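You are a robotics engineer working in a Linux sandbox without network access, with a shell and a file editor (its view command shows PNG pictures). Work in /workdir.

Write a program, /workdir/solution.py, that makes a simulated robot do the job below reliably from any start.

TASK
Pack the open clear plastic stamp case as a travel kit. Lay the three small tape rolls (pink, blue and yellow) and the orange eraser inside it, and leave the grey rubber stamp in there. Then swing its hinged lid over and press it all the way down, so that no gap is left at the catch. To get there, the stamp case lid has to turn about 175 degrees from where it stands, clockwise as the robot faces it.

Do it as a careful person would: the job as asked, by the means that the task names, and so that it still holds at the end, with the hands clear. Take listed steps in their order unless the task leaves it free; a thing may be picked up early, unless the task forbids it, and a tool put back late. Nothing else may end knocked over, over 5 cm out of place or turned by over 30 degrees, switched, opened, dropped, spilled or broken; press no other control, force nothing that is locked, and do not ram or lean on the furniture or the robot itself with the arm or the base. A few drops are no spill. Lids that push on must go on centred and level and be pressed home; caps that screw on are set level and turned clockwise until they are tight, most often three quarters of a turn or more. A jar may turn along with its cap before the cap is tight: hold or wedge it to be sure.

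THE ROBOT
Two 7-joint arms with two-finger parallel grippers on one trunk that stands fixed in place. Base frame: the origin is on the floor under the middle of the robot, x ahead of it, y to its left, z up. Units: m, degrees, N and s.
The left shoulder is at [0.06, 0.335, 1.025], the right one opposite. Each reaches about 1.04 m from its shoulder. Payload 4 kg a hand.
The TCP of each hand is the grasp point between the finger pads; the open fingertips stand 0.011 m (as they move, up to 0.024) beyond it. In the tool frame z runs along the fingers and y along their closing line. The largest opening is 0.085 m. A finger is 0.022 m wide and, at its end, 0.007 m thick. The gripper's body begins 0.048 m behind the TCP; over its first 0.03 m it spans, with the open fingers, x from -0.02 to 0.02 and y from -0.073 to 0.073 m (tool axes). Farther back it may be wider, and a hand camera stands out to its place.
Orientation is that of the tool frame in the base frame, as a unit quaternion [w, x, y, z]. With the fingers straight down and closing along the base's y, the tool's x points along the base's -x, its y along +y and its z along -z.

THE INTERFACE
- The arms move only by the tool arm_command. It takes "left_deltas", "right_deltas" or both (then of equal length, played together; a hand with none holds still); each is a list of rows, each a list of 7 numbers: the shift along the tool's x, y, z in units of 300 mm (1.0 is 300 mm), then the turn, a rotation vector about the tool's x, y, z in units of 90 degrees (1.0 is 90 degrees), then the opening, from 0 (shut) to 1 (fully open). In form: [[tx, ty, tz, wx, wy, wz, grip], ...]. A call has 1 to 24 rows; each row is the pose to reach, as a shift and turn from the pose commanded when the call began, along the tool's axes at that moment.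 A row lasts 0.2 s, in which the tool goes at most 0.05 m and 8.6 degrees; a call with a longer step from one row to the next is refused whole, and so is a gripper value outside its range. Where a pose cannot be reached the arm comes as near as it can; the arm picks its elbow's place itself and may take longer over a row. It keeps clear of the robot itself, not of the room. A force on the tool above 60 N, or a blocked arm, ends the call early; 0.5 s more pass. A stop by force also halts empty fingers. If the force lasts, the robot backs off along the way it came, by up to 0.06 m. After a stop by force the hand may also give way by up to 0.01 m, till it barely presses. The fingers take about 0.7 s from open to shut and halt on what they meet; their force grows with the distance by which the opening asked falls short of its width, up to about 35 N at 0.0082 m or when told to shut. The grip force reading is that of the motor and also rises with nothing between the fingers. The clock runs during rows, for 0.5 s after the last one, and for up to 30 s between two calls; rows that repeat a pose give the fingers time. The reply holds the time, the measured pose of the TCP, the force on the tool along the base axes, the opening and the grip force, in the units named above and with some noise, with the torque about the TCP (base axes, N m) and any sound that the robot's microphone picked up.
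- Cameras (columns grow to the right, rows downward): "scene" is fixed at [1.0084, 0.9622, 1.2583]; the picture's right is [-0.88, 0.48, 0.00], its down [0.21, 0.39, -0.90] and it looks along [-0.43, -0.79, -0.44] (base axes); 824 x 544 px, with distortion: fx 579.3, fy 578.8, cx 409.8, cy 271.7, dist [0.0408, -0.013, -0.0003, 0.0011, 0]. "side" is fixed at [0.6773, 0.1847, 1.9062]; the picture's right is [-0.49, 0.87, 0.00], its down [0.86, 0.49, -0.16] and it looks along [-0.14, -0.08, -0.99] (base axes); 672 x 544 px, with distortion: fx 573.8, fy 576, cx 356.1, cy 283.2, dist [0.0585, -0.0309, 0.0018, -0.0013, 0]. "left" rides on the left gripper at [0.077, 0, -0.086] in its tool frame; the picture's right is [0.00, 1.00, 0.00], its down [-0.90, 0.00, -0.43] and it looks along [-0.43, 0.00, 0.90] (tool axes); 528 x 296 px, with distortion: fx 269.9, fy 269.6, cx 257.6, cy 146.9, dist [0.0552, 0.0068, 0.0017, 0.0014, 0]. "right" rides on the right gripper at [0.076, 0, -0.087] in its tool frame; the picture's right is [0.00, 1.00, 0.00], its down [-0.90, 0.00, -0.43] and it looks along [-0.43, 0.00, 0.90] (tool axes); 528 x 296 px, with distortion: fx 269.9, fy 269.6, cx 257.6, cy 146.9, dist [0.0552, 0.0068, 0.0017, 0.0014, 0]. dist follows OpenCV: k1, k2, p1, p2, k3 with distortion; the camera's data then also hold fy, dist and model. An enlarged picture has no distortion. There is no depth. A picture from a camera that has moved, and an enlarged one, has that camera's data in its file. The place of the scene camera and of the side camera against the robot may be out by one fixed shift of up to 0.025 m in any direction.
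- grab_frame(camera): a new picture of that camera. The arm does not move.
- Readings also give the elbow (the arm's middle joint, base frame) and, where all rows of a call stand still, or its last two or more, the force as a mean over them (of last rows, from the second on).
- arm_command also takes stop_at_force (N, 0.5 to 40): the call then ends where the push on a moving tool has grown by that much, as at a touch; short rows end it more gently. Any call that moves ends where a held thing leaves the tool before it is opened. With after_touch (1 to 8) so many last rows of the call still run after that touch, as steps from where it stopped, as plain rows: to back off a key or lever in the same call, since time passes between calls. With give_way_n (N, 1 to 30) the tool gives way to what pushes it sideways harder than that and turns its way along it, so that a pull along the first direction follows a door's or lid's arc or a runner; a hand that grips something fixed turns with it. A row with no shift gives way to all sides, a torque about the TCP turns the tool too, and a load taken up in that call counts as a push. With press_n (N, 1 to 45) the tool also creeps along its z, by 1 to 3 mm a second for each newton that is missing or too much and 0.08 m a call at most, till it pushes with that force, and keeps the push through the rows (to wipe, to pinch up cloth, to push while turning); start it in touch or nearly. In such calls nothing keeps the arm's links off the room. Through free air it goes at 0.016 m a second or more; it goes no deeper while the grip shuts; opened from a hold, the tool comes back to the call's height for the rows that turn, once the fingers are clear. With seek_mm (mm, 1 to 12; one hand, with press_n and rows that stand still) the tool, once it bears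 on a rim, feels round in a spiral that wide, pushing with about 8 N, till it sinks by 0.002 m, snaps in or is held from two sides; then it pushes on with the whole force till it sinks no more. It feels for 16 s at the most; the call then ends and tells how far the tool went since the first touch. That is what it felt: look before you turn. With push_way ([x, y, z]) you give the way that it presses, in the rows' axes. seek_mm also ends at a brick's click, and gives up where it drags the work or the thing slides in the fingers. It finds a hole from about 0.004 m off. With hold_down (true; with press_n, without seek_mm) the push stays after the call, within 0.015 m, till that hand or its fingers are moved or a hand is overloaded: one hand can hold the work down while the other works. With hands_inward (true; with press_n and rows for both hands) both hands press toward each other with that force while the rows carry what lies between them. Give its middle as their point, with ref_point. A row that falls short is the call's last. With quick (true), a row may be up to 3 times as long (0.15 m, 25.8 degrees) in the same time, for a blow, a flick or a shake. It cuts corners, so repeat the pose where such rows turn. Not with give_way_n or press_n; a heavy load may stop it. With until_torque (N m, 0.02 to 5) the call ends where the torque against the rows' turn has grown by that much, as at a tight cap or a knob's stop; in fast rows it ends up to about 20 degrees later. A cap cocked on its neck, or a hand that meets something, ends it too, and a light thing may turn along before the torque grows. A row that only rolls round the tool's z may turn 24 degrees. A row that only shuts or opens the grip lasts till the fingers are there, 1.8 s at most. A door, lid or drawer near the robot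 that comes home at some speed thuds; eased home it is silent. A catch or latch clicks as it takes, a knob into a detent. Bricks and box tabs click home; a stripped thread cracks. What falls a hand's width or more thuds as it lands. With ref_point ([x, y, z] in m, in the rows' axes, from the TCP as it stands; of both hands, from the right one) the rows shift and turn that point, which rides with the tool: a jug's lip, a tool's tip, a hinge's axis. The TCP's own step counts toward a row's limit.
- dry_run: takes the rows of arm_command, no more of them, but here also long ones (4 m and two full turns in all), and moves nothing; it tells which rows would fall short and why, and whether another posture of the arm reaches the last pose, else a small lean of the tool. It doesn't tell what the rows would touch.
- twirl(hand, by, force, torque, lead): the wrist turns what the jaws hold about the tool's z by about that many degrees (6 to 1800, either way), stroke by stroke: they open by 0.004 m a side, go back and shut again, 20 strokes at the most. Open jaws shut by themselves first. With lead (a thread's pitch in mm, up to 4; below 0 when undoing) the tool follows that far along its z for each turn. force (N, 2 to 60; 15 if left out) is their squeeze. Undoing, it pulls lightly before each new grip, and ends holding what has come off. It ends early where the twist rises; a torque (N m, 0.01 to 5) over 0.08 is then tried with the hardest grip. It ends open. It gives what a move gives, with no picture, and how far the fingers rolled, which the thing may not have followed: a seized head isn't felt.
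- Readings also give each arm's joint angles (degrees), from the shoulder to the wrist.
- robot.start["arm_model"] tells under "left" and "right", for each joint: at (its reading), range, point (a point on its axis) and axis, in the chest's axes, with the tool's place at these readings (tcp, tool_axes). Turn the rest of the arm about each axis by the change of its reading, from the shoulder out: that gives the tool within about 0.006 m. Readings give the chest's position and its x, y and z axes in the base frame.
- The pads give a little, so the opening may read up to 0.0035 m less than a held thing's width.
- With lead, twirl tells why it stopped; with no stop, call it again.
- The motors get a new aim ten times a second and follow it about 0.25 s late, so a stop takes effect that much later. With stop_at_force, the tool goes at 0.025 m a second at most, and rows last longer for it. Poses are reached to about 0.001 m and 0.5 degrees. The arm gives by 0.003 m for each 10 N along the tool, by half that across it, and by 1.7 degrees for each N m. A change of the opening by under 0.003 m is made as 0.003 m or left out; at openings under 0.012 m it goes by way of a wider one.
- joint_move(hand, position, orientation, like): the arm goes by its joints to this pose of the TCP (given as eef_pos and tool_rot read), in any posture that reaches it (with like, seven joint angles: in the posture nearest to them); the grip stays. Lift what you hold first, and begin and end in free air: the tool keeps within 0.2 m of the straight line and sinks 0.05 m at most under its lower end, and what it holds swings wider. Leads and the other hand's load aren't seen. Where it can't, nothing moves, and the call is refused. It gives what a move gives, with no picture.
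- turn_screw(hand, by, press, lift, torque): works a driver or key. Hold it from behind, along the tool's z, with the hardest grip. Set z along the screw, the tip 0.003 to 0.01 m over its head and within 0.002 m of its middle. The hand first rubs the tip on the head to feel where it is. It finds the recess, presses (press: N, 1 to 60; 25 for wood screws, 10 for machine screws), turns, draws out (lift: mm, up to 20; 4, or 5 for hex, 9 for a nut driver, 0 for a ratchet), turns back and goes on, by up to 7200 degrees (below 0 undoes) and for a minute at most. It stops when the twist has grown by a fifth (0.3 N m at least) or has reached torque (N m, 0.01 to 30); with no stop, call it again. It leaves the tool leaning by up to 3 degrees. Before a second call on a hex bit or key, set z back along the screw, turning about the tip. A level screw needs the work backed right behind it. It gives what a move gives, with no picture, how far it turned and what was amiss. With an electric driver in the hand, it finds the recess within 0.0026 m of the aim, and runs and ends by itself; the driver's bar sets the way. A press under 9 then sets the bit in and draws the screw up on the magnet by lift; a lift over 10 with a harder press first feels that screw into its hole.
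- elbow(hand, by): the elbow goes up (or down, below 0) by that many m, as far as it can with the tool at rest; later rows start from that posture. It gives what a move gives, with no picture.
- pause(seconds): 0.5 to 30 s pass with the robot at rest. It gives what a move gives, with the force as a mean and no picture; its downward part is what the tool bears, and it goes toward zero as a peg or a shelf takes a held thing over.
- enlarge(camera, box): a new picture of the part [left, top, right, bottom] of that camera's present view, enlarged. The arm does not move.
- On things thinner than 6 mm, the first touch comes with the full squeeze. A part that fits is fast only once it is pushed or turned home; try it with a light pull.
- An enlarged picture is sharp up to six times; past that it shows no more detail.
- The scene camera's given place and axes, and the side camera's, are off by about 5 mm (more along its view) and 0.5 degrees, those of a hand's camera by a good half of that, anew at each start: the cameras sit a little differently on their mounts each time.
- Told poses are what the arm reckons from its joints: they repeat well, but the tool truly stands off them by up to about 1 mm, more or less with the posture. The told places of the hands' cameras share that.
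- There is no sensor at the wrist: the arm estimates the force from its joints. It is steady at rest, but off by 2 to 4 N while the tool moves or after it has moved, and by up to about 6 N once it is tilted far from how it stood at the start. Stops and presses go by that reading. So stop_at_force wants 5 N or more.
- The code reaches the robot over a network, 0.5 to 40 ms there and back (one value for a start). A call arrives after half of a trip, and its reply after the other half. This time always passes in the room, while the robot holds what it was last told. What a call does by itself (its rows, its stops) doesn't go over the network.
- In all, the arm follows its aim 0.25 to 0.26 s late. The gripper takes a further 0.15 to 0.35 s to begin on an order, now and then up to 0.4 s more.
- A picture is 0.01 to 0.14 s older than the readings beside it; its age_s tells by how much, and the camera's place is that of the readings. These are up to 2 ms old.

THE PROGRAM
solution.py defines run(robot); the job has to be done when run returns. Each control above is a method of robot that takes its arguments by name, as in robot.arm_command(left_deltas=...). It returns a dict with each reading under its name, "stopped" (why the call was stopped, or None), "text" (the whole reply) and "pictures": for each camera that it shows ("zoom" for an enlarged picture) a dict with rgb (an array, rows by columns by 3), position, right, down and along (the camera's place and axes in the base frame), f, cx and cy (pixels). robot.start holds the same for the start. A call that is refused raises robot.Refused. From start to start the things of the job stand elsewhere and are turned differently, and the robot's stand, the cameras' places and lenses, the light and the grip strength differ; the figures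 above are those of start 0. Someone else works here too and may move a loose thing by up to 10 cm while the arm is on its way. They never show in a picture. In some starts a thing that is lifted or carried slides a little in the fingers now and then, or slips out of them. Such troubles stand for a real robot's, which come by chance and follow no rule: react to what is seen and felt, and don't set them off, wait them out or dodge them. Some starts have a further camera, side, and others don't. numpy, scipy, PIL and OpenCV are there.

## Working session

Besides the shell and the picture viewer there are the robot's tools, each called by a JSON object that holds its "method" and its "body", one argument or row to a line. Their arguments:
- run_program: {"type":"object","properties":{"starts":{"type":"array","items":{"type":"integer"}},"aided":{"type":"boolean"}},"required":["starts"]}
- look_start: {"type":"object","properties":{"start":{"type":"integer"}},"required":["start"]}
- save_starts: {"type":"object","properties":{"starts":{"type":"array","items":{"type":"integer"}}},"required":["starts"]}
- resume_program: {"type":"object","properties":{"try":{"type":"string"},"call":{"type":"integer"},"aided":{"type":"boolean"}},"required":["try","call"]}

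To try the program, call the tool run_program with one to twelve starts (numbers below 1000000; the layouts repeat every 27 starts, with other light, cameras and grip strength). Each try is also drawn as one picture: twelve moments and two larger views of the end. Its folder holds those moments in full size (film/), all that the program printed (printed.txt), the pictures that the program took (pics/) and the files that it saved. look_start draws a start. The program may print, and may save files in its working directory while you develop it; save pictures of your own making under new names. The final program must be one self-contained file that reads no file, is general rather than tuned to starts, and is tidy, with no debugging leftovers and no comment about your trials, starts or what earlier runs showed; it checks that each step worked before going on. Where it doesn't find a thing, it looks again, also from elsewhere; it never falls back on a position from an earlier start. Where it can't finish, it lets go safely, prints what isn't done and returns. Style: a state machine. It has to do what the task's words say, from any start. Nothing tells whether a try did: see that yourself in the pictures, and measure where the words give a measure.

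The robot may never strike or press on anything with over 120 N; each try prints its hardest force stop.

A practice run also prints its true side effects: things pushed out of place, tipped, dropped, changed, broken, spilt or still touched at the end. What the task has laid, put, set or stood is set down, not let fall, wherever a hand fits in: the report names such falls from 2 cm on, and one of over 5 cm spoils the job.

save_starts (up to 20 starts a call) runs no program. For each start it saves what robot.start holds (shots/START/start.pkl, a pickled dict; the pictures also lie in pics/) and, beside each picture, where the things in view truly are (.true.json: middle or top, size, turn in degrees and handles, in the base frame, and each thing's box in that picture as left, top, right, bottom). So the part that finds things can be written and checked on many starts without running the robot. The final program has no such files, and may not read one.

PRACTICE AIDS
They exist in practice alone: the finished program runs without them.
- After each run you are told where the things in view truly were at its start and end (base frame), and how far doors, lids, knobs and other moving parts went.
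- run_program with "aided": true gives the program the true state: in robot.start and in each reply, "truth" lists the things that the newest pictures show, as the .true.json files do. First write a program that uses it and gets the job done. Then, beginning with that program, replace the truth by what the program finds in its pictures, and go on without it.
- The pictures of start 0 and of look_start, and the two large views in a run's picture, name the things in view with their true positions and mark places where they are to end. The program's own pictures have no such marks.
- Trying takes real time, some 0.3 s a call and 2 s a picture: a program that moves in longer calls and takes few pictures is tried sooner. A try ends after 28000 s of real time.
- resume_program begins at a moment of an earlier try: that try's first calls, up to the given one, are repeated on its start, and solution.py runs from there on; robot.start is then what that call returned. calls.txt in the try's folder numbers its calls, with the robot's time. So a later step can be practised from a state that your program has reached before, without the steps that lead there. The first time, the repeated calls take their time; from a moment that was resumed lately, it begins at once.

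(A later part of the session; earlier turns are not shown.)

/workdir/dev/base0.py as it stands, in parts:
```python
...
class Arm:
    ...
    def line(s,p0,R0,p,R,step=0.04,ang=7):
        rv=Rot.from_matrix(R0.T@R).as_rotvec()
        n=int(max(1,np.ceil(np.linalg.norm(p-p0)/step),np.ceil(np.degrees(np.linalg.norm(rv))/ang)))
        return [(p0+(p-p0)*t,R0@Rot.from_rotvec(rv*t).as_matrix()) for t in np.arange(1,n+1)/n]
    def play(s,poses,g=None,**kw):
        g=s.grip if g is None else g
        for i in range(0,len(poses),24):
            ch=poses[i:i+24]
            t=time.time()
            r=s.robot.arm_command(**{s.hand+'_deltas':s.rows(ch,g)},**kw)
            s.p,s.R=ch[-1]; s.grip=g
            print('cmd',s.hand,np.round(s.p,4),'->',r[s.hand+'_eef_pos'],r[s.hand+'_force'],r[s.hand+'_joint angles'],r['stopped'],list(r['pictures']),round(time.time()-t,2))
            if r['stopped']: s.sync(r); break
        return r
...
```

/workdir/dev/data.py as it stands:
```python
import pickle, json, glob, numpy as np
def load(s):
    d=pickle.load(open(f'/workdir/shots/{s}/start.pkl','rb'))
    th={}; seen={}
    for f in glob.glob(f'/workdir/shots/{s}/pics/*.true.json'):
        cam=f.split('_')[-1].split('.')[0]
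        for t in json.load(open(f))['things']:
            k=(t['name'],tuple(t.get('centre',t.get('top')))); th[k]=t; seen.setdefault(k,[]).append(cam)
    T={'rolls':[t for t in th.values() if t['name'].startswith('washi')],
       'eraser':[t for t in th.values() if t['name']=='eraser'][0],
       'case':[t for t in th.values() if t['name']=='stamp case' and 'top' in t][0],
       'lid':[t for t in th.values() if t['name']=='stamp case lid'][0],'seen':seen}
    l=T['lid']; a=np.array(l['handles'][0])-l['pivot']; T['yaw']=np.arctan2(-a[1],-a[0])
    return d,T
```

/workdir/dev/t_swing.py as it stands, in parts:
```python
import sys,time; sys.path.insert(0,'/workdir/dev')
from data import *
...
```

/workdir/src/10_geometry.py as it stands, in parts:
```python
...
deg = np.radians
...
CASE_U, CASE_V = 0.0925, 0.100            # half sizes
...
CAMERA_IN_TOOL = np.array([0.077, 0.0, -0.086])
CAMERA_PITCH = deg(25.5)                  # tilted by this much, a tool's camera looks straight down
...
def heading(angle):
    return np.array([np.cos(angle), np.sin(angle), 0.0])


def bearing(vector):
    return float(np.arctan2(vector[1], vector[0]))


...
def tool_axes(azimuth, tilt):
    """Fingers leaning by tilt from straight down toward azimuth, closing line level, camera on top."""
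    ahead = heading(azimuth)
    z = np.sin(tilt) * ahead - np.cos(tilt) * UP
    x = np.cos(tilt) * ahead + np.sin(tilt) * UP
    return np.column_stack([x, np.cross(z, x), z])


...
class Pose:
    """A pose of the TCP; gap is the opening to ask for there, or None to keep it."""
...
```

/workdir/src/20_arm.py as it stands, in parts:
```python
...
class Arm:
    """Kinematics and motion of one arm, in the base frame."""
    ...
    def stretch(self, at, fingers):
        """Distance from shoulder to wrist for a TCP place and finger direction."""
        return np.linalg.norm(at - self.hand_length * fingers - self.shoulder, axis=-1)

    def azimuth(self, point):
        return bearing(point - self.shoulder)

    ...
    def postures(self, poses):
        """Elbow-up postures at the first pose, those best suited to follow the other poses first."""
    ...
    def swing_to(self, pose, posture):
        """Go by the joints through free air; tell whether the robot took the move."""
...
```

```bash
cd /workdir; cat > dev/t_col.py <<'E'
import sys; sys.path.insert(0,'/workdir/dev')
from data import *
import cv2
W=700
img=np.full((W,W,3),255,np.uint8)
def xy(a,b): return (int((a+1.8)/4.0*W),int((2.2-b)/3.5*W))
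for t in np.arange(-1.5,2.1,.5):
    cv2.line(img,xy(t,-1.3),xy(t,2.2),(220,220,220)); cv2.putText(img,f'{t}',xy(t,-1.25),0,.4,0)
    cv2.line(img,xy(-1.8,t),xy(2.2,t),(220,220,220)); cv2.putText(img,f'{t}',xy(-1.8,t),0,.4,0)
rng=np.random.default_rng(0); woods=[]
for s in range(40):
    d,T=load(s)
    for cam,p in d['pictures'].items():
        rgb=cv2.GaussianBlur(p['rgb'].astype(np.float32),(0,0),0.7); L=np.log(rgb+4)
        for t in json.load(open(f'/workdir/shots/{s}/pics/000_{cam}.true.json'))['things']:
            if t['name'] in('eraser','washi tape roll'):
                l,tp,r,b=t['box']; c=L[max(tp,0):b,max(l,0):r].reshape(-1,3); k=rgb[max(tp,0):b,max(l,0):r].reshape(-1,3)
                if len(c)<50: continue
                for i in rng.integers(0,len(c),60):
                    x,y=xy(c[i,0]-c[i,1],c[i,1]-c[i,2])
                    if 0<=x<W and 0<=y<W: img[y,x]=np.clip(k[i,::-1]*1.6,0,255)
cv2.imwrite('/workdir/pics/a.png',img)
E
python3 dev/t_col.py
cat > dev/x_collect.py <<'E'

import pickle
def lookpose(arm,target,distance,az=None):
    az=arm.azimuth(target) if az is None else az
    best=None
    for lean in deg([0,10,-10,20,-20,30,40,50]):
        R=tool_axes(az,CAMERA_PITCH+lean-deg(5)); cam=target-distance*tool_axes(az,lean)[:,2]
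        p=Pose(cam-R@CAMERA_IN_TOOL,R)
        if 0.3<arm.stretch(p.at,R[:,2])<0.69: return p
def run(robot):
    arms=[Arm(robot,h) for h in('left','right')]
    tr=robot.start['truth']; out=[]
    items=[t for t in tr if t['name'] in('eraser','washi tape roll')]
    l=[t for t in tr if t['name']=='stamp case lid'][0]; a=np.array(l['axis']); yaw=np.arctan2(a[0],-a[1]); c=np.array(l['pivot'])+CASE_U*heading(yaw); c[2]=0.76
    def go(arm,p):
        for q in arm.postures([p]):
            if arm.swing_to(p,q): return True
        print('nogo',arm.hand,p.at); return False
    def snap(arm,tag,box=None):
        r=robot.grab_frame(camera=arm.hand) if box is None else robot.enlarge(camera=arm.hand,box=box)
        out.append(dict(tag=tag,hand=arm.hand,pic=list(r['pictures'].values())[0],poses=[(x.pose.at,x.pose.axes,x.gap) for x in arms],truth=r['truth']))
    def watch(arm):
        cam=np.array([0.45,arm.outward*max(0.47,arm.outward*c[1]+0.35),1.17]); d=c-cam
        R=tool_axes(bearing(d),CAMERA_PITCH+np.arctan2(np.hypot(d[0],d[1]),-d[2])-deg(8))
        return go(arm,Pose(cam-R@CAMERA_IN_TOOL,R))
    main=arms[0] if c[1]>0 else arms[1]; other=arms[1] if c[1]>0 else arms[0]
    watch(other); snap(other,'watch'); snap(other,'watchzoom',[132,40,396,188])
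    m=np.mean([t['centre'] for t in items],0)
    go(main,lookpose(main,m,0.45)); snap(main,'survey')
    go(main,lookpose(main,c-0.03*heading(yaw),0.30)); snap(main,'case')
    for k,t in enumerate(items):
        p=np.array(t['centre'])
        if (p[1]>c[1])!=(main.hand=='left'): continue
        go(main,lookpose(main,p,0.19)); snap(main,'item')
    watch(main); snap(main,'watch')
    for k,t in enumerate(items):
        p=np.array(t['centre'])
        if (p[1]>c[1])==(main.hand=='left'): continue
        q=lookpose(other,p,0.19)
        if q: go(other,q); snap(other,'item')
    pickle.dump(dict(views=out,start=robot.start),open('views.pkl','wb'))
    robot.grab_frame(camera='scene')
E
cat src/10_geometry.py src/20_arm.py dev/x_collect.py > solution.py
```

```text
Traceback (most recent call last):
  File "/workdir/dev/t_col.py", line 17, in <module>
    l,tp,r,b=t['box']; c=L[max(tp,0):b,max(l,0):r].reshape(-1,3); k=rgb[max(tp,0):b,max(l,0):r].reshape(-1,3)
             ~^^^^^^^
KeyError: 'box'
```

View /workdir/pics/a.png

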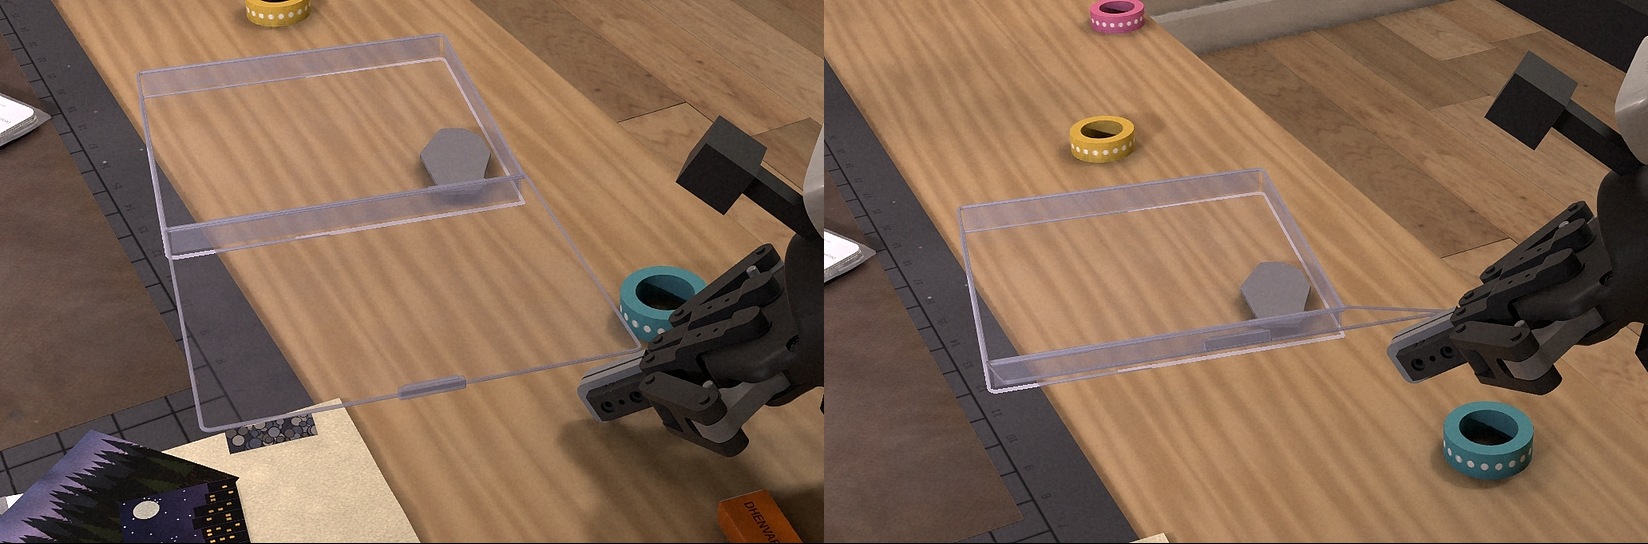

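{"method": "run_program", "body": {
  "starts": [6,8,17,25,26,3,20,24],
  "aided": true
}}

```text
start 6: the program ran to its end; ended at 34 s after 18 calls; force stops 0; side effects: none; picture: runs/006_start6/film.png
truly, at the start (base frame, m): washi tape roll middle [0.81, -0.33, 0.767], turned -105.0 degrees; stamp case top [0.704, -0.091, 0.764], turned 166.0 degrees; washi tape roll middle [0.853, 0.175, 0.767], turned 154.0 degrees; washi tape roll middle [0.834, -0.262, 0.767], turned -21.0 degrees; eraser middle [0.726, 0.157, 0.766], turned -131.0 degrees; stamp case lid middle [0.884, -0.136, 0.789], turned to 175.0 degrees (shut 0.0, open 175.0)
truly, at the end (base frame, m): washi tape roll middle [0.81, -0.33, 0.767], turned -105.0 degrees; stamp case top [0.704, -0.091, 0.764], turned 166.0 degrees; washi tape roll middle [0.853, 0.175, 0.767], turned 154.0 degrees; washi tape roll middle [0.834, -0.262, 0.767], turned -21.0 degrees; eraser middle [0.726, 0.157, 0.766], turned -131.0 degrees; stamp case lid middle [0.884, -0.136, 0.789], turned to 175.0 degrees (shut 0.0, open 175.0); cling stamp middle [0.764, -0.03, 0.765], turned 167.0 degrees; stamp case middle [0.704, -0.091, 0.77], turned 166.0 degrees; pebble picture offcut middle [0.9, 0.315, 0.764], its own corners [[0.882, 0.326, 0.764], [0.879, 0.311, 0.764], [0.918, 0.303, 0.763], [0.921, 0.319, 0.764]], 100% lying open; cream paper sheet middle [0.942, 0.362, 0.763], its own corners [[0.871, 0.427, 0.763], [0.864, 0.307, 0.763], [1.013, 0.298, 0.763], [1.021, 0.418, 0.763]], 100% lying open; night picture middle [0.955, 0.359, 0.764], its own corners [[0.935, 0.393, 0.764], [0.925, 0.334, 0.764], [0.974, 0.325, 0.764], [0.985, 0.384, 0.764]], 100% lying open; tree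 picture middle [0.997, 0.342, 0.765], its own corners [[1.022, 0.411, 0.764], [0.923, 0.335, 0.764], [0.972, 0.272, 0.763], [1.071, 0.348, 0.766]], 100% lying open; lake picture middle [1.048, 0.346, 0.765], its own corners [[1.055, 0.403, 0.764], [0.992, 0.332, 0.764], [1.04, 0.289, 0.764], [1.104, 0.359, 0.764]], 100% lying open; journal front pages middle [1.047, -0.021, 0.771], turned to 180.8 degrees (shut 0.0, open 183.0); grey paper scrap middle [1.053, 0.344, 0.764], its own corners [[1.021, 0.396, 0.764], [1.015, 0.296, 0.764], [1.085, 0.293, 0.764], [1.091, 0.392, 0.764]], 100% lying open; white paper sheet middle [1.078, 0.346, 0.763], its own corners [[1.036, 0.426, 0.763], [1.001, 0.301, 0.764], [1.121, 0.267, 0.763], [1.156, 0.392, 0.763]], 100% lying open
truly, parts that move: stamp case lid turns from 0 (shut) to 175 (open) degrees: 175 at the start, 175 to 175 on the way, 175 at the end; journal front pages turns from 0 (shut) to 183 (open) degrees: 180.8 at the start, 180.8 to 180.8 on the way, 180.8 at the end; written journal page turns from 0 (shut) to 181 (open) degrees: -0 at the start, -0 to -0 on the way, -0 at the end

start 8: the program ran to its end; ended at 35 s after 18 calls; force stops 0; side effects: none; picture: runs/006_start8/film.png
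truly, at the start (base frame, m): washi tape roll middle [0.731, -0.058, 0.767], turned 29.0 degrees; stamp case top [0.708, 0.141, 0.764], turned 168.0 degrees; washi tape roll middle [0.668, 0.331, 0.767], turned -118.0 degrees; washi tape roll middle [0.696, -0.152, 0.767], turned -168.0 degrees; eraser middle [0.782, 0.536, 0.766], turned 175.0 degrees; stamp case lid middle [0.89, 0.103, 0.789], turned to 175.0 degrees (shut 0.0, open 175.0)
truly, at the end (base frame, m): washi tape roll middle [0.731, -0.058, 0.767], turned 29.0 degrees; stamp case top [0.708, 0.141, 0.764], turned 168.0 degrees; washi tape roll middle [0.668, 0.331, 0.767], turned -118.0 degrees; washi tape roll middle [0.696, -0.152, 0.767], turned -168.0 degrees; eraser middle [0.782, 0.536, 0.766], turned 175.0 degrees; stamp case lid middle [0.89, 0.103, 0.789], turned to 175.0 degrees (shut 0.0, open 175.0); pen cap middle [0.881, -0.265, 0.769], turned -130.0 degrees; ballpoint pen middle [0.924, -0.211, 0.768], turned -130.0 degrees; stamp case middle [0.708, 0.141, 0.77], turned 168.0 degrees; paint towel middle [1.0, -0.329, 0.774], its own corners [[0.946, -0.231, 0.766], [0.94, -0.24, 0.772], [0.927, -0.242, 0.776], [0.952, -0.232, 0.783]], 27% lying open; cling stamp middle [0.766, 0.204, 0.765], turned 170.0 degrees; journal front pages middle [0.998, 0.03, 0.771], turned to 180.8 degrees (shut 0.0, open 183.0); kraft art board middle [0.882, -0.505, 0.761], turned 3.0 degrees; written journal page middle [1.062, -0.088, 0.775], turned to -0.0 degrees (shut 0.0, open 181.0); blank journal page middle [1.062, -0.088, 0.775], turned to -0.0 degrees (shut 0.0, open 181.0); art journal middle [1.065, -0.089, 0.769], turned -61.0 degrees
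truly, parts that move: stamp case lid turns from 0 (shut) to 175 (open) degrees: 175 at the start, 175 to 175 on the way, 175 at the end; journal front pages turns from 0 (shut) to 183 (open) degrees: 180.8 at the start, 180.8 to 180.8 on the way, 180.8 at the end; pink clip jaw turns from 0 (shut) to 34 (open) degrees: 11.9 at the start, 11.9 to 11.9 on the way, 11.9 at the end; written journal page turns from 0 (shut) to 181 (open) degrees: -0 at the start, -0 to -0 on the way, -0 at the end; blank journal page turns from 0 (shut) to 181 (open) degrees: -0 at the start, -0 to -0 on the way, -0 at the end

start 17: the program ran to its end; ended at 29 s after 17 calls; force stops 0; side effects: none; picture: runs/006_start17/film.png
truly, at the start (base frame, m): washi tape roll middle [0.206, -0.646, 0.767], turned 172.0 degrees; stamp case top [0.495, -0.356, 0.764], turned 142.0 degrees; washi tape roll middle [0.58, -0.189, 0.767], turned -14.0 degrees; washi tape roll middle [0.11, -0.663, 0.767], turned 28.0 degrees; eraser middle [0.724, -0.219, 0.766], turned 45.0 degrees; stamp case lid middle [0.642, -0.47, 0.789], turned to 175.0 degrees (shut 0.0, open 175.0); stamp case middle [0.495, -0.356, 0.77], turned 142.0 degrees
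truly, at the end (base frame, m): washi tape roll middle [0.206, -0.646, 0.767], turned 172.0 degrees; stamp case top [0.495, -0.356, 0.764], turned 142.0 degrees; washi tape roll middle [0.58, -0.189, 0.767], turned -14.0 degrees; washi tape roll middle [0.11, -0.663, 0.767], turned 28.0 degrees; eraser middle [0.724, -0.219, 0.766], turned 45.0 degrees; stamp case lid middle [0.642, -0.47, 0.789], turned to 175.0 degrees (shut 0.0, open 175.0); cling stamp middle [0.575, -0.325, 0.765], turned 144.0 degrees; pebble picture offcut middle [0.824, -0.308, 0.764], its own corners [[0.819, -0.287, 0.764], [0.806, -0.296, 0.764], [0.829, -0.329, 0.763], [0.842, -0.32, 0.764]], 100% lying open; cream paper sheet middle [0.887, -0.304, 0.763], its own corners [[0.883, -0.208, 0.763], [0.793, -0.287, 0.763], [0.892, -0.399, 0.763], [0.982, -0.32, 0.763]], 100% lying open; night picture middle [0.894, -0.315, 0.764], its own corners [[0.904, -0.277, 0.764], [0.855, -0.311, 0.764], [0.884, -0.352, 0.764], [0.933, -0.318, 0.764]], 100% lying open; stamp case middle [0.495, -0.356, 0.77], turned 142.0 degrees; tree picture middle [0.911, -0.357, 0.765], its own corners [[0.978, -0.325, 0.764], [0.854, -0.309, 0.764], [0.844, -0.388, 0.763], [0.968, -0.405, 0.766]], 100% lying open; pen cap middle [0.401, -0.775, 0.769], turned -175.0 degrees; kraft art board middle [0.231, -0.945, 0.761], turned -42.0 degrees; lake picture middle [0.95, -0.39, 0.765], its own corners [[0.996, -0.355, 0.764], [0.901, -0.36, 0.764], [0.904, -0.425, 0.764], [0.999, -0.42, 0.764]], 100% lying open; grey paper scrap middle [0.953, -0.395, 0.764], its own corners [[0.967, -0.335, 0.764], [0.892, -0.402, 0.764], [0.939, -0.454, 0.764], [1.014, -0.387, 0.764]], 100% lying open
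truly, parts that move: stamp case lid turns from 0 (shut) to 175 (open) degrees: 175 at the start, 175 to 175 on the way, 175 at the end; journal front pages turns from 0 (shut) to 183 (open) degrees: 180.8 at the start, 180.8 to 180.8 on the way, 180.8 at the end
nogo right [ 0.45413087 -0.67418478  1.0592491 ]

start 25: the program ran to its end; ended at 36 s after 18 calls; force stops 0; side effects: none; picture: runs/006_start25/film.png
truly, at the start (base frame, m): washi tape roll middle [0.62, -0.092, 0.767], turned -118.0 degrees; stamp case top [0.725, 0.237, 0.766], turned -69.0 degrees; washi tape roll middle [0.612, 0.48, 0.767], turned 72.0 degrees; washi tape roll middle [0.746, -0.114, 0.767], turned 83.0 degrees; eraser middle [0.703, 0.607, 0.766], turned -140.0 degrees; stamp case lid middle [0.659, 0.411, 0.787], turned to 175.0 degrees (shut 0.0, open 175.0)
truly, at the end (base frame, m): washi tape roll middle [0.62, -0.092, 0.767], turned -118.0 degrees; stamp case top [0.725, 0.237, 0.766], turned -69.0 degrees; washi tape roll middle [0.612, 0.48, 0.767], turned 72.0 degrees; washi tape roll middle [0.746, -0.114, 0.767], turned 83.0 degrees; eraser middle [0.703, 0.607, 0.766], turned -140.0 degrees; stamp case lid middle [0.659, 0.411, 0.787], turned to 175.0 degrees (shut 0.0, open 175.0); pen cap middle [0.881, -0.215, 0.769], turned -130.0 degrees; ballpoint pen middle [0.924, -0.161, 0.768], turned -130.0 degrees; paint towel middle [1.0, -0.28, 0.774], its own corners [[0.945, -0.181, 0.766], [0.94, -0.19, 0.772], [0.927, -0.192, 0.776], [0.952, -0.182, 0.783]], 27% lying open; journal front pages middle [0.998, 0.079, 0.771], turned to 180.8 degrees (shut 0.0, open 183.0); written journal page middle [1.062, -0.039, 0.775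], turned to -0.0 degrees (shut 0.0, open 181.0); stamp case middle [0.725, 0.237, 0.772], turned -69.0 degrees; blank journal page middle [1.062, -0.039, 0.775], turned to -0.0 degrees (shut 0.0, open 181.0); art journal middle [1.065, -0.039, 0.769], turned -61.0 degrees; kraft art board middle [0.882, -0.455, 0.761], turned 3.0 degrees; cling stamp middle [0.641, 0.251, 0.767], turned -68.0 degrees
truly, parts that move: stamp case lid turns from 0 (shut) to 175 (open) degrees: 175 at the start, 175 to 175 on the way, 175 at the end; journal front pages turns from 0 (shut) to 183 (open) degrees: 180.8 at the start, 180.8 to 180.8 on the way, 180.8 at the end; written journal page turns from 0 (shut) to 181 (open) degrees: -0 at the start, -0 to -0 on the way, -0 at the end; blank journal page turns from 0 (shut) to 181 (open) degrees: -0 at the start, -0 to -0 on the way, -0 at the end

start 26: the program ran to its end; ended at 43 s after 18 calls; force stops 0; side effects: none; picture: runs/006_start26/film.png
truly, at the start (base frame, m): washi tape roll middle [0.789, -0.239, 0.767], turned 11.0 degrees; stamp case top [0.764, 0.028, 0.766], turned -142.0 degrees; washi tape roll middle [0.824, 0.29, 0.767], turned 99.0 degrees; washi tape roll middle [0.832, -0.403, 0.767], turned -28.0 degrees; eraser middle [0.789, 0.213, 0.766], turned 62.0 degrees; stamp case lid middle [0.911, 0.141, 0.791], turned to 175.0 degrees (shut 0.0, open 175.0)
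truly, at the end (base frame, m): washi tape roll middle [0.789, -0.239, 0.767], turned 11.0 degrees; stamp case top [0.764, 0.028, 0.766], turned -142.0 degrees; washi tape roll middle [0.824, 0.29, 0.767], turned 99.0 degrees; washi tape roll middle [0.832, -0.403, 0.767], turned -28.0 degrees; eraser middle [0.789, 0.213, 0.766], turned 62.0 degrees; stamp case lid middle [0.911, 0.141, 0.791], turned to 175.0 degrees (shut 0.0, open 175.0); pen cap middle [0.931, -0.315, 0.769], turned -130.0 degrees; kraft art board middle [0.932, -0.555, 0.761], turned 3.0 degrees; ballpoint pen middle [0.974, -0.261, 0.768], turned -130.0 degrees; paint towel middle [1.05, -0.38, 0.774], its own corners [[0.995, -0.281, 0.766], [0.99, -0.29, 0.772], [0.977, -0.292, 0.776], [1.002, -0.282, 0.783]], 27% lying open; wooden stamp middle [0.955, -0.72, 0.773], turned -93.0 degrees; wooden stamp middle [1.03, -0.72, 0.773], turned -86.0 degrees; written journal page middle [1.112, -0.139, 0.775], turned to -0.0 degrees (shut 0.0, open 181.0); blank journal page middle [1.112, -0.139, 0.775], turned to -0.0 degrees (shut 0.0, open 181.0); art journal middle [1.115, -0.139, 0.769], turned -61.0 degrees; stamp case middle [0.764, 0.028, 0.772], turned -142.0 degrees
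truly, parts that move: stamp case lid turns from 0 (shut) to 175 (open) degrees: 175 at the start, 175 to 175 on the way, 175 at the end; journal front pages turns from 0 (shut) to 183 (open) degrees: 180.8 at the start, 180.8 to 180.8 on the way, 180.8 at the end; pink clip jaw turns from 0 (shut) to 34 (open) degrees: 11.9 at the start, 11.9 to 11.9 on the way, 11.9 at the end; written journal page turns from 0 (shut) to 181 (open) degrees: -0 at the start, -0 to -0 on the way, -0 at the end; blank journal page turns from 0 (shut) to 181 (open) degrees: -0 at the start, -0 to -0 on the way, -0 at the end

start 3: the program ran to its end; ended at 35 s after 18 calls; force stops 0; side effects: none; picture: runs/006_start3/film.png
truly, at the start (base frame, m): washi tape roll middle [0.663, -0.155, 0.767], turned -114.0 degrees; stamp case top [0.699, 0.139, 0.764], turned 7.0 degrees; washi tape roll middle [0.649, 0.447, 0.767], turned 91.0 degrees; washi tape roll middle [0.706, -0.408, 0.767], turned 42.0 degrees; eraser middle [0.778, 0.458, 0.766], turned 15.0 degrees; stamp case lid middle [0.515, 0.117, 0.789], turned to 175.0 degrees (shut 0.0, open 175.0)
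truly, at the end (base frame, m): washi tape roll middle [0.663, -0.155, 0.767], turned -114.0 degrees; stamp case top [0.699, 0.139, 0.764], turned 7.0 degrees; washi tape roll middle [0.649, 0.447, 0.767], turned 91.0 degrees; washi tape roll middle [0.706, -0.408, 0.767], turned 42.0 degrees; eraser middle [0.778, 0.458, 0.766], turned 15.0 degrees; stamp case lid middle [0.515, 0.117, 0.789], turned to 175.0 degrees (shut 0.0, open 175.0); pen cap middle [0.881, -0.315, 0.769], turned -130.0 degrees; kraft art board middle [0.882, -0.555, 0.761], turned 3.0 degrees; ballpoint pen middle [0.924, -0.261, 0.768], turned -130.0 degrees; paint towel middle [1.0, -0.379, 0.774], its own corners [[0.946, -0.281, 0.766], [0.94, -0.29, 0.772], [0.927, -0.292, 0.776], [0.952, -0.282, 0.783]], 27% lying open
truly, parts that move: stamp case lid turns from 0 (shut) to 175 (open) degrees: 175 at the start, 175 to 175 on the way, 175 at the end; journal front pages turns from 0 (shut) to 183 (open) degrees: 180.8 at the start, 180.8 to 180.8 on the way, 180.8 at the end; written journal page turns from 0 (shut) to 181 (open) degrees: -0 at the start, -0 to -0 on the way, -0 at the end

start 20: the program ran to its end; ended at 37 s after 18 calls; force stops 0; side effects: none; picture: runs/006_start20/film.png
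truly, at the start (base frame, m): washi tape roll middle [0.746, -0.596, 0.767], turned 50.0 degrees; stamp case top [0.629, -0.258, 0.764], turned -123.0 degrees; washi tape roll middle [0.661, 0.178, 0.767], turned 52.0 degrees; washi tape roll middle [0.594, -0.517, 0.767], turned -28.0 degrees; eraser middle [0.748, 0.076, 0.767], turned 10.0 degrees; stamp case lid middle [0.73, -0.103, 0.789], turned to 175.0 degrees (shut 0.0, open 175.0)
truly, at the end (base frame, m): washi tape roll middle [0.746, -0.596, 0.767], turned 50.0 degrees; stamp case top [0.629, -0.258, 0.764], turned -123.0 degrees; washi tape roll middle [0.661, 0.178, 0.767], turned 52.0 degrees; washi tape roll middle [0.594, -0.517, 0.767], turned -28.0 degrees; eraser middle [0.748, 0.076, 0.767], turned 10.0 degrees; stamp case lid middle [0.73, -0.103, 0.789], turned to 175.0 degrees (shut 0.0, open 175.0); pebble picture offcut middle [0.8, 0.315, 0.764], its own corners [[0.782, 0.326, 0.764], [0.779, 0.311, 0.764], [0.818, 0.303, 0.763], [0.821, 0.319, 0.764]], 100% lying open; journal front pages middle [0.947, -0.021, 0.771], turned to 180.8 degrees (shut 0.0, open 183.0); cling stamp middle [0.591, -0.181, 0.765], turned -122.0 degrees; cream paper sheet middle [0.842, 0.362, 0.763], its own corners [[0.771, 0.427, 0.763], [0.764, 0.307, 0.763], [0.913, 0.298, 0.763], [0.921, 0.418, 0.763]], 100% lying open; night picture middle [0.855, 0.359, 0.764], its own corners [[0.835, 0.393, 0.764], [0.825, 0.334, 0.764], [0.874, 0.325, 0.764], [0.885, 0.384, 0.764]], 100% lying open; pink clip jaw middle [1.021, 0.074, 0.783], turned to 11.9 degrees (shut 0.0, open 34.0); tree picture middle [0.897, 0.342, 0.765], its own corners [[0.922, 0.411, 0.764], [0.823, 0.335, 0.764], [0.872, 0.272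, 0.763], [0.971, 0.348, 0.766]], 100% lying open; pink clip middle [1.023, 0.075, 0.771], turned -136.0 degrees; lake picture middle [0.948, 0.346, 0.765], its own corners [[0.955, 0.403, 0.764], [0.892, 0.332, 0.764], [0.94, 0.289, 0.764], [1.004, 0.359, 0.764]], 100% lying open; grey paper scrap middle [0.953, 0.344, 0.764], its own corners [[0.921, 0.396, 0.764], [0.915, 0.297, 0.764], [0.985, 0.293, 0.764], [0.991, 0.392, 0.764]], 100% lying open
truly, parts that move: stamp case lid turns from 0 (shut) to 175 (open) degrees: 175 at the start, 175 to 175 on the way, 175 at the end; journal front pages turns from 0 (shut) to 183 (open) degrees: 180.8 at the start, 180.8 to 180.8 on the way, 180.8 at the end; pink clip jaw turns from 0 (shut) to 34 (open) degrees: 11.9 at the start, 11.9 to 11.9 on the way, 11.9 at the end

start 24: the program ran to its end; ended at 44 s after 18 calls; force stops 0; side effects: none; picture: runs/006_start24/film.png
truly, at the start (base frame, m): washi tape roll middle [0.642, -0.227, 0.767], turned -68.0 degrees; stamp case top [0.776, 0.013, 0.766], turned -55.0 degrees; washi tape roll middle [0.658, 0.347, 0.767], turned 4.0 degrees; washi tape roll middle [0.724, -0.423, 0.767], turned 56.0 degrees; eraser middle [0.822, 0.214, 0.766], turned 74.0 degrees; stamp case lid middle [0.669, 0.166, 0.787], turned to 175.0 degrees (shut 0.0, open 175.0)
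truly, at the end (base frame, m): washi tape roll middle [0.642, -0.227, 0.767], turned -68.0 degrees; stamp case top [0.776, 0.013, 0.766], turned -55.0 degrees; washi tape roll middle [0.658, 0.347, 0.767], turned 4.0 degrees; washi tape roll middle [0.724, -0.423, 0.767], turned 56.0 degrees; eraser middle [0.822, 0.214, 0.766], turned 74.0 degrees; stamp case lid middle [0.669, 0.166, 0.787], turned to 175.0 degrees (shut 0.0, open 175.0); kraft art board middle [0.932, -0.455, 0.761], turned 3.0 degrees; pen cap middle [0.931, -0.215, 0.769], turned -130.0 degrees; wooden stamp middle [0.955, -0.62, 0.773], turned -93.0 degrees; ballpoint pen middle [0.974, -0.161, 0.768], turned -130.0 degrees; paint towel middle [1.05, -0.279, 0.774], its own corners [[0.996, -0.181, 0.766], [0.99, -0.19, 0.772], [0.977, -0.192, 0.776], [1.002, -0.182, 0.783]], 27% lying open; wooden stamp middle [1.03, -0.62, 0.773], turned -86.0 degrees; wooden stamp middle [1.005, -0.69, 0.773], turned -84.0 degrees; cling stamp middle [0.69, 0.007, 0.767], turned -54.0 degrees
truly, parts that move: stamp case lid turns from 0 (shut) to 175 (open) degrees: 175 at the start, 175 to 175 on the way, 175 at the end; journal front pages turns from 0 (shut) to 183 (open) degrees: 180.8 at the start, 180.8 to 180.8 on the way, 180.8 at the end; written journal page turns from 0 (shut) to 181 (open) degrees: -0 at the start, -0 to -0 on the way, -0 at the end; blank journal page turns from 0 (shut) to 181 (open) degrees: -0 at the start, -0 to -0 on the way, -0 at the end; pink clip jaw turns from 0 (shut) to 34 (open) degrees: 11.9 at the start, 11.9 to 11.9 on the way, 11.9 at the end
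```

```bash
cd /workdir; sed -i "s/if t\['name'\] in('eraser','washi tape roll'):/if t['name'] in('eraser','washi tape roll') and 'box' in t:/" dev/t_col.py; python3 dev/t_col.py; ls runs/006_start6; python3 - <<'E'
import pickle,cv2,numpy as np
rows=[]
for s in (6,25,26,17):
    V=pickle.load(open(f'runs/006_start{s}/views.pkl','rb'))['views']
    ims=[[v for v in V if v['tag']==t][0]['pic']['rgb'] for t in ('watchzoom','survey','case')]
    rows.append(np.hstack([cv2.resize(i,(528,296)) for i in ims]))
cv2.imwrite('pics/b.png',np.clip(np.vstack(rows)[...,::-1]*1.4,0,255).astype(np.uint8))
E
```

```text
calls.txt
film
film.png
pics
printed.txt
solution.py
views.pkl
```

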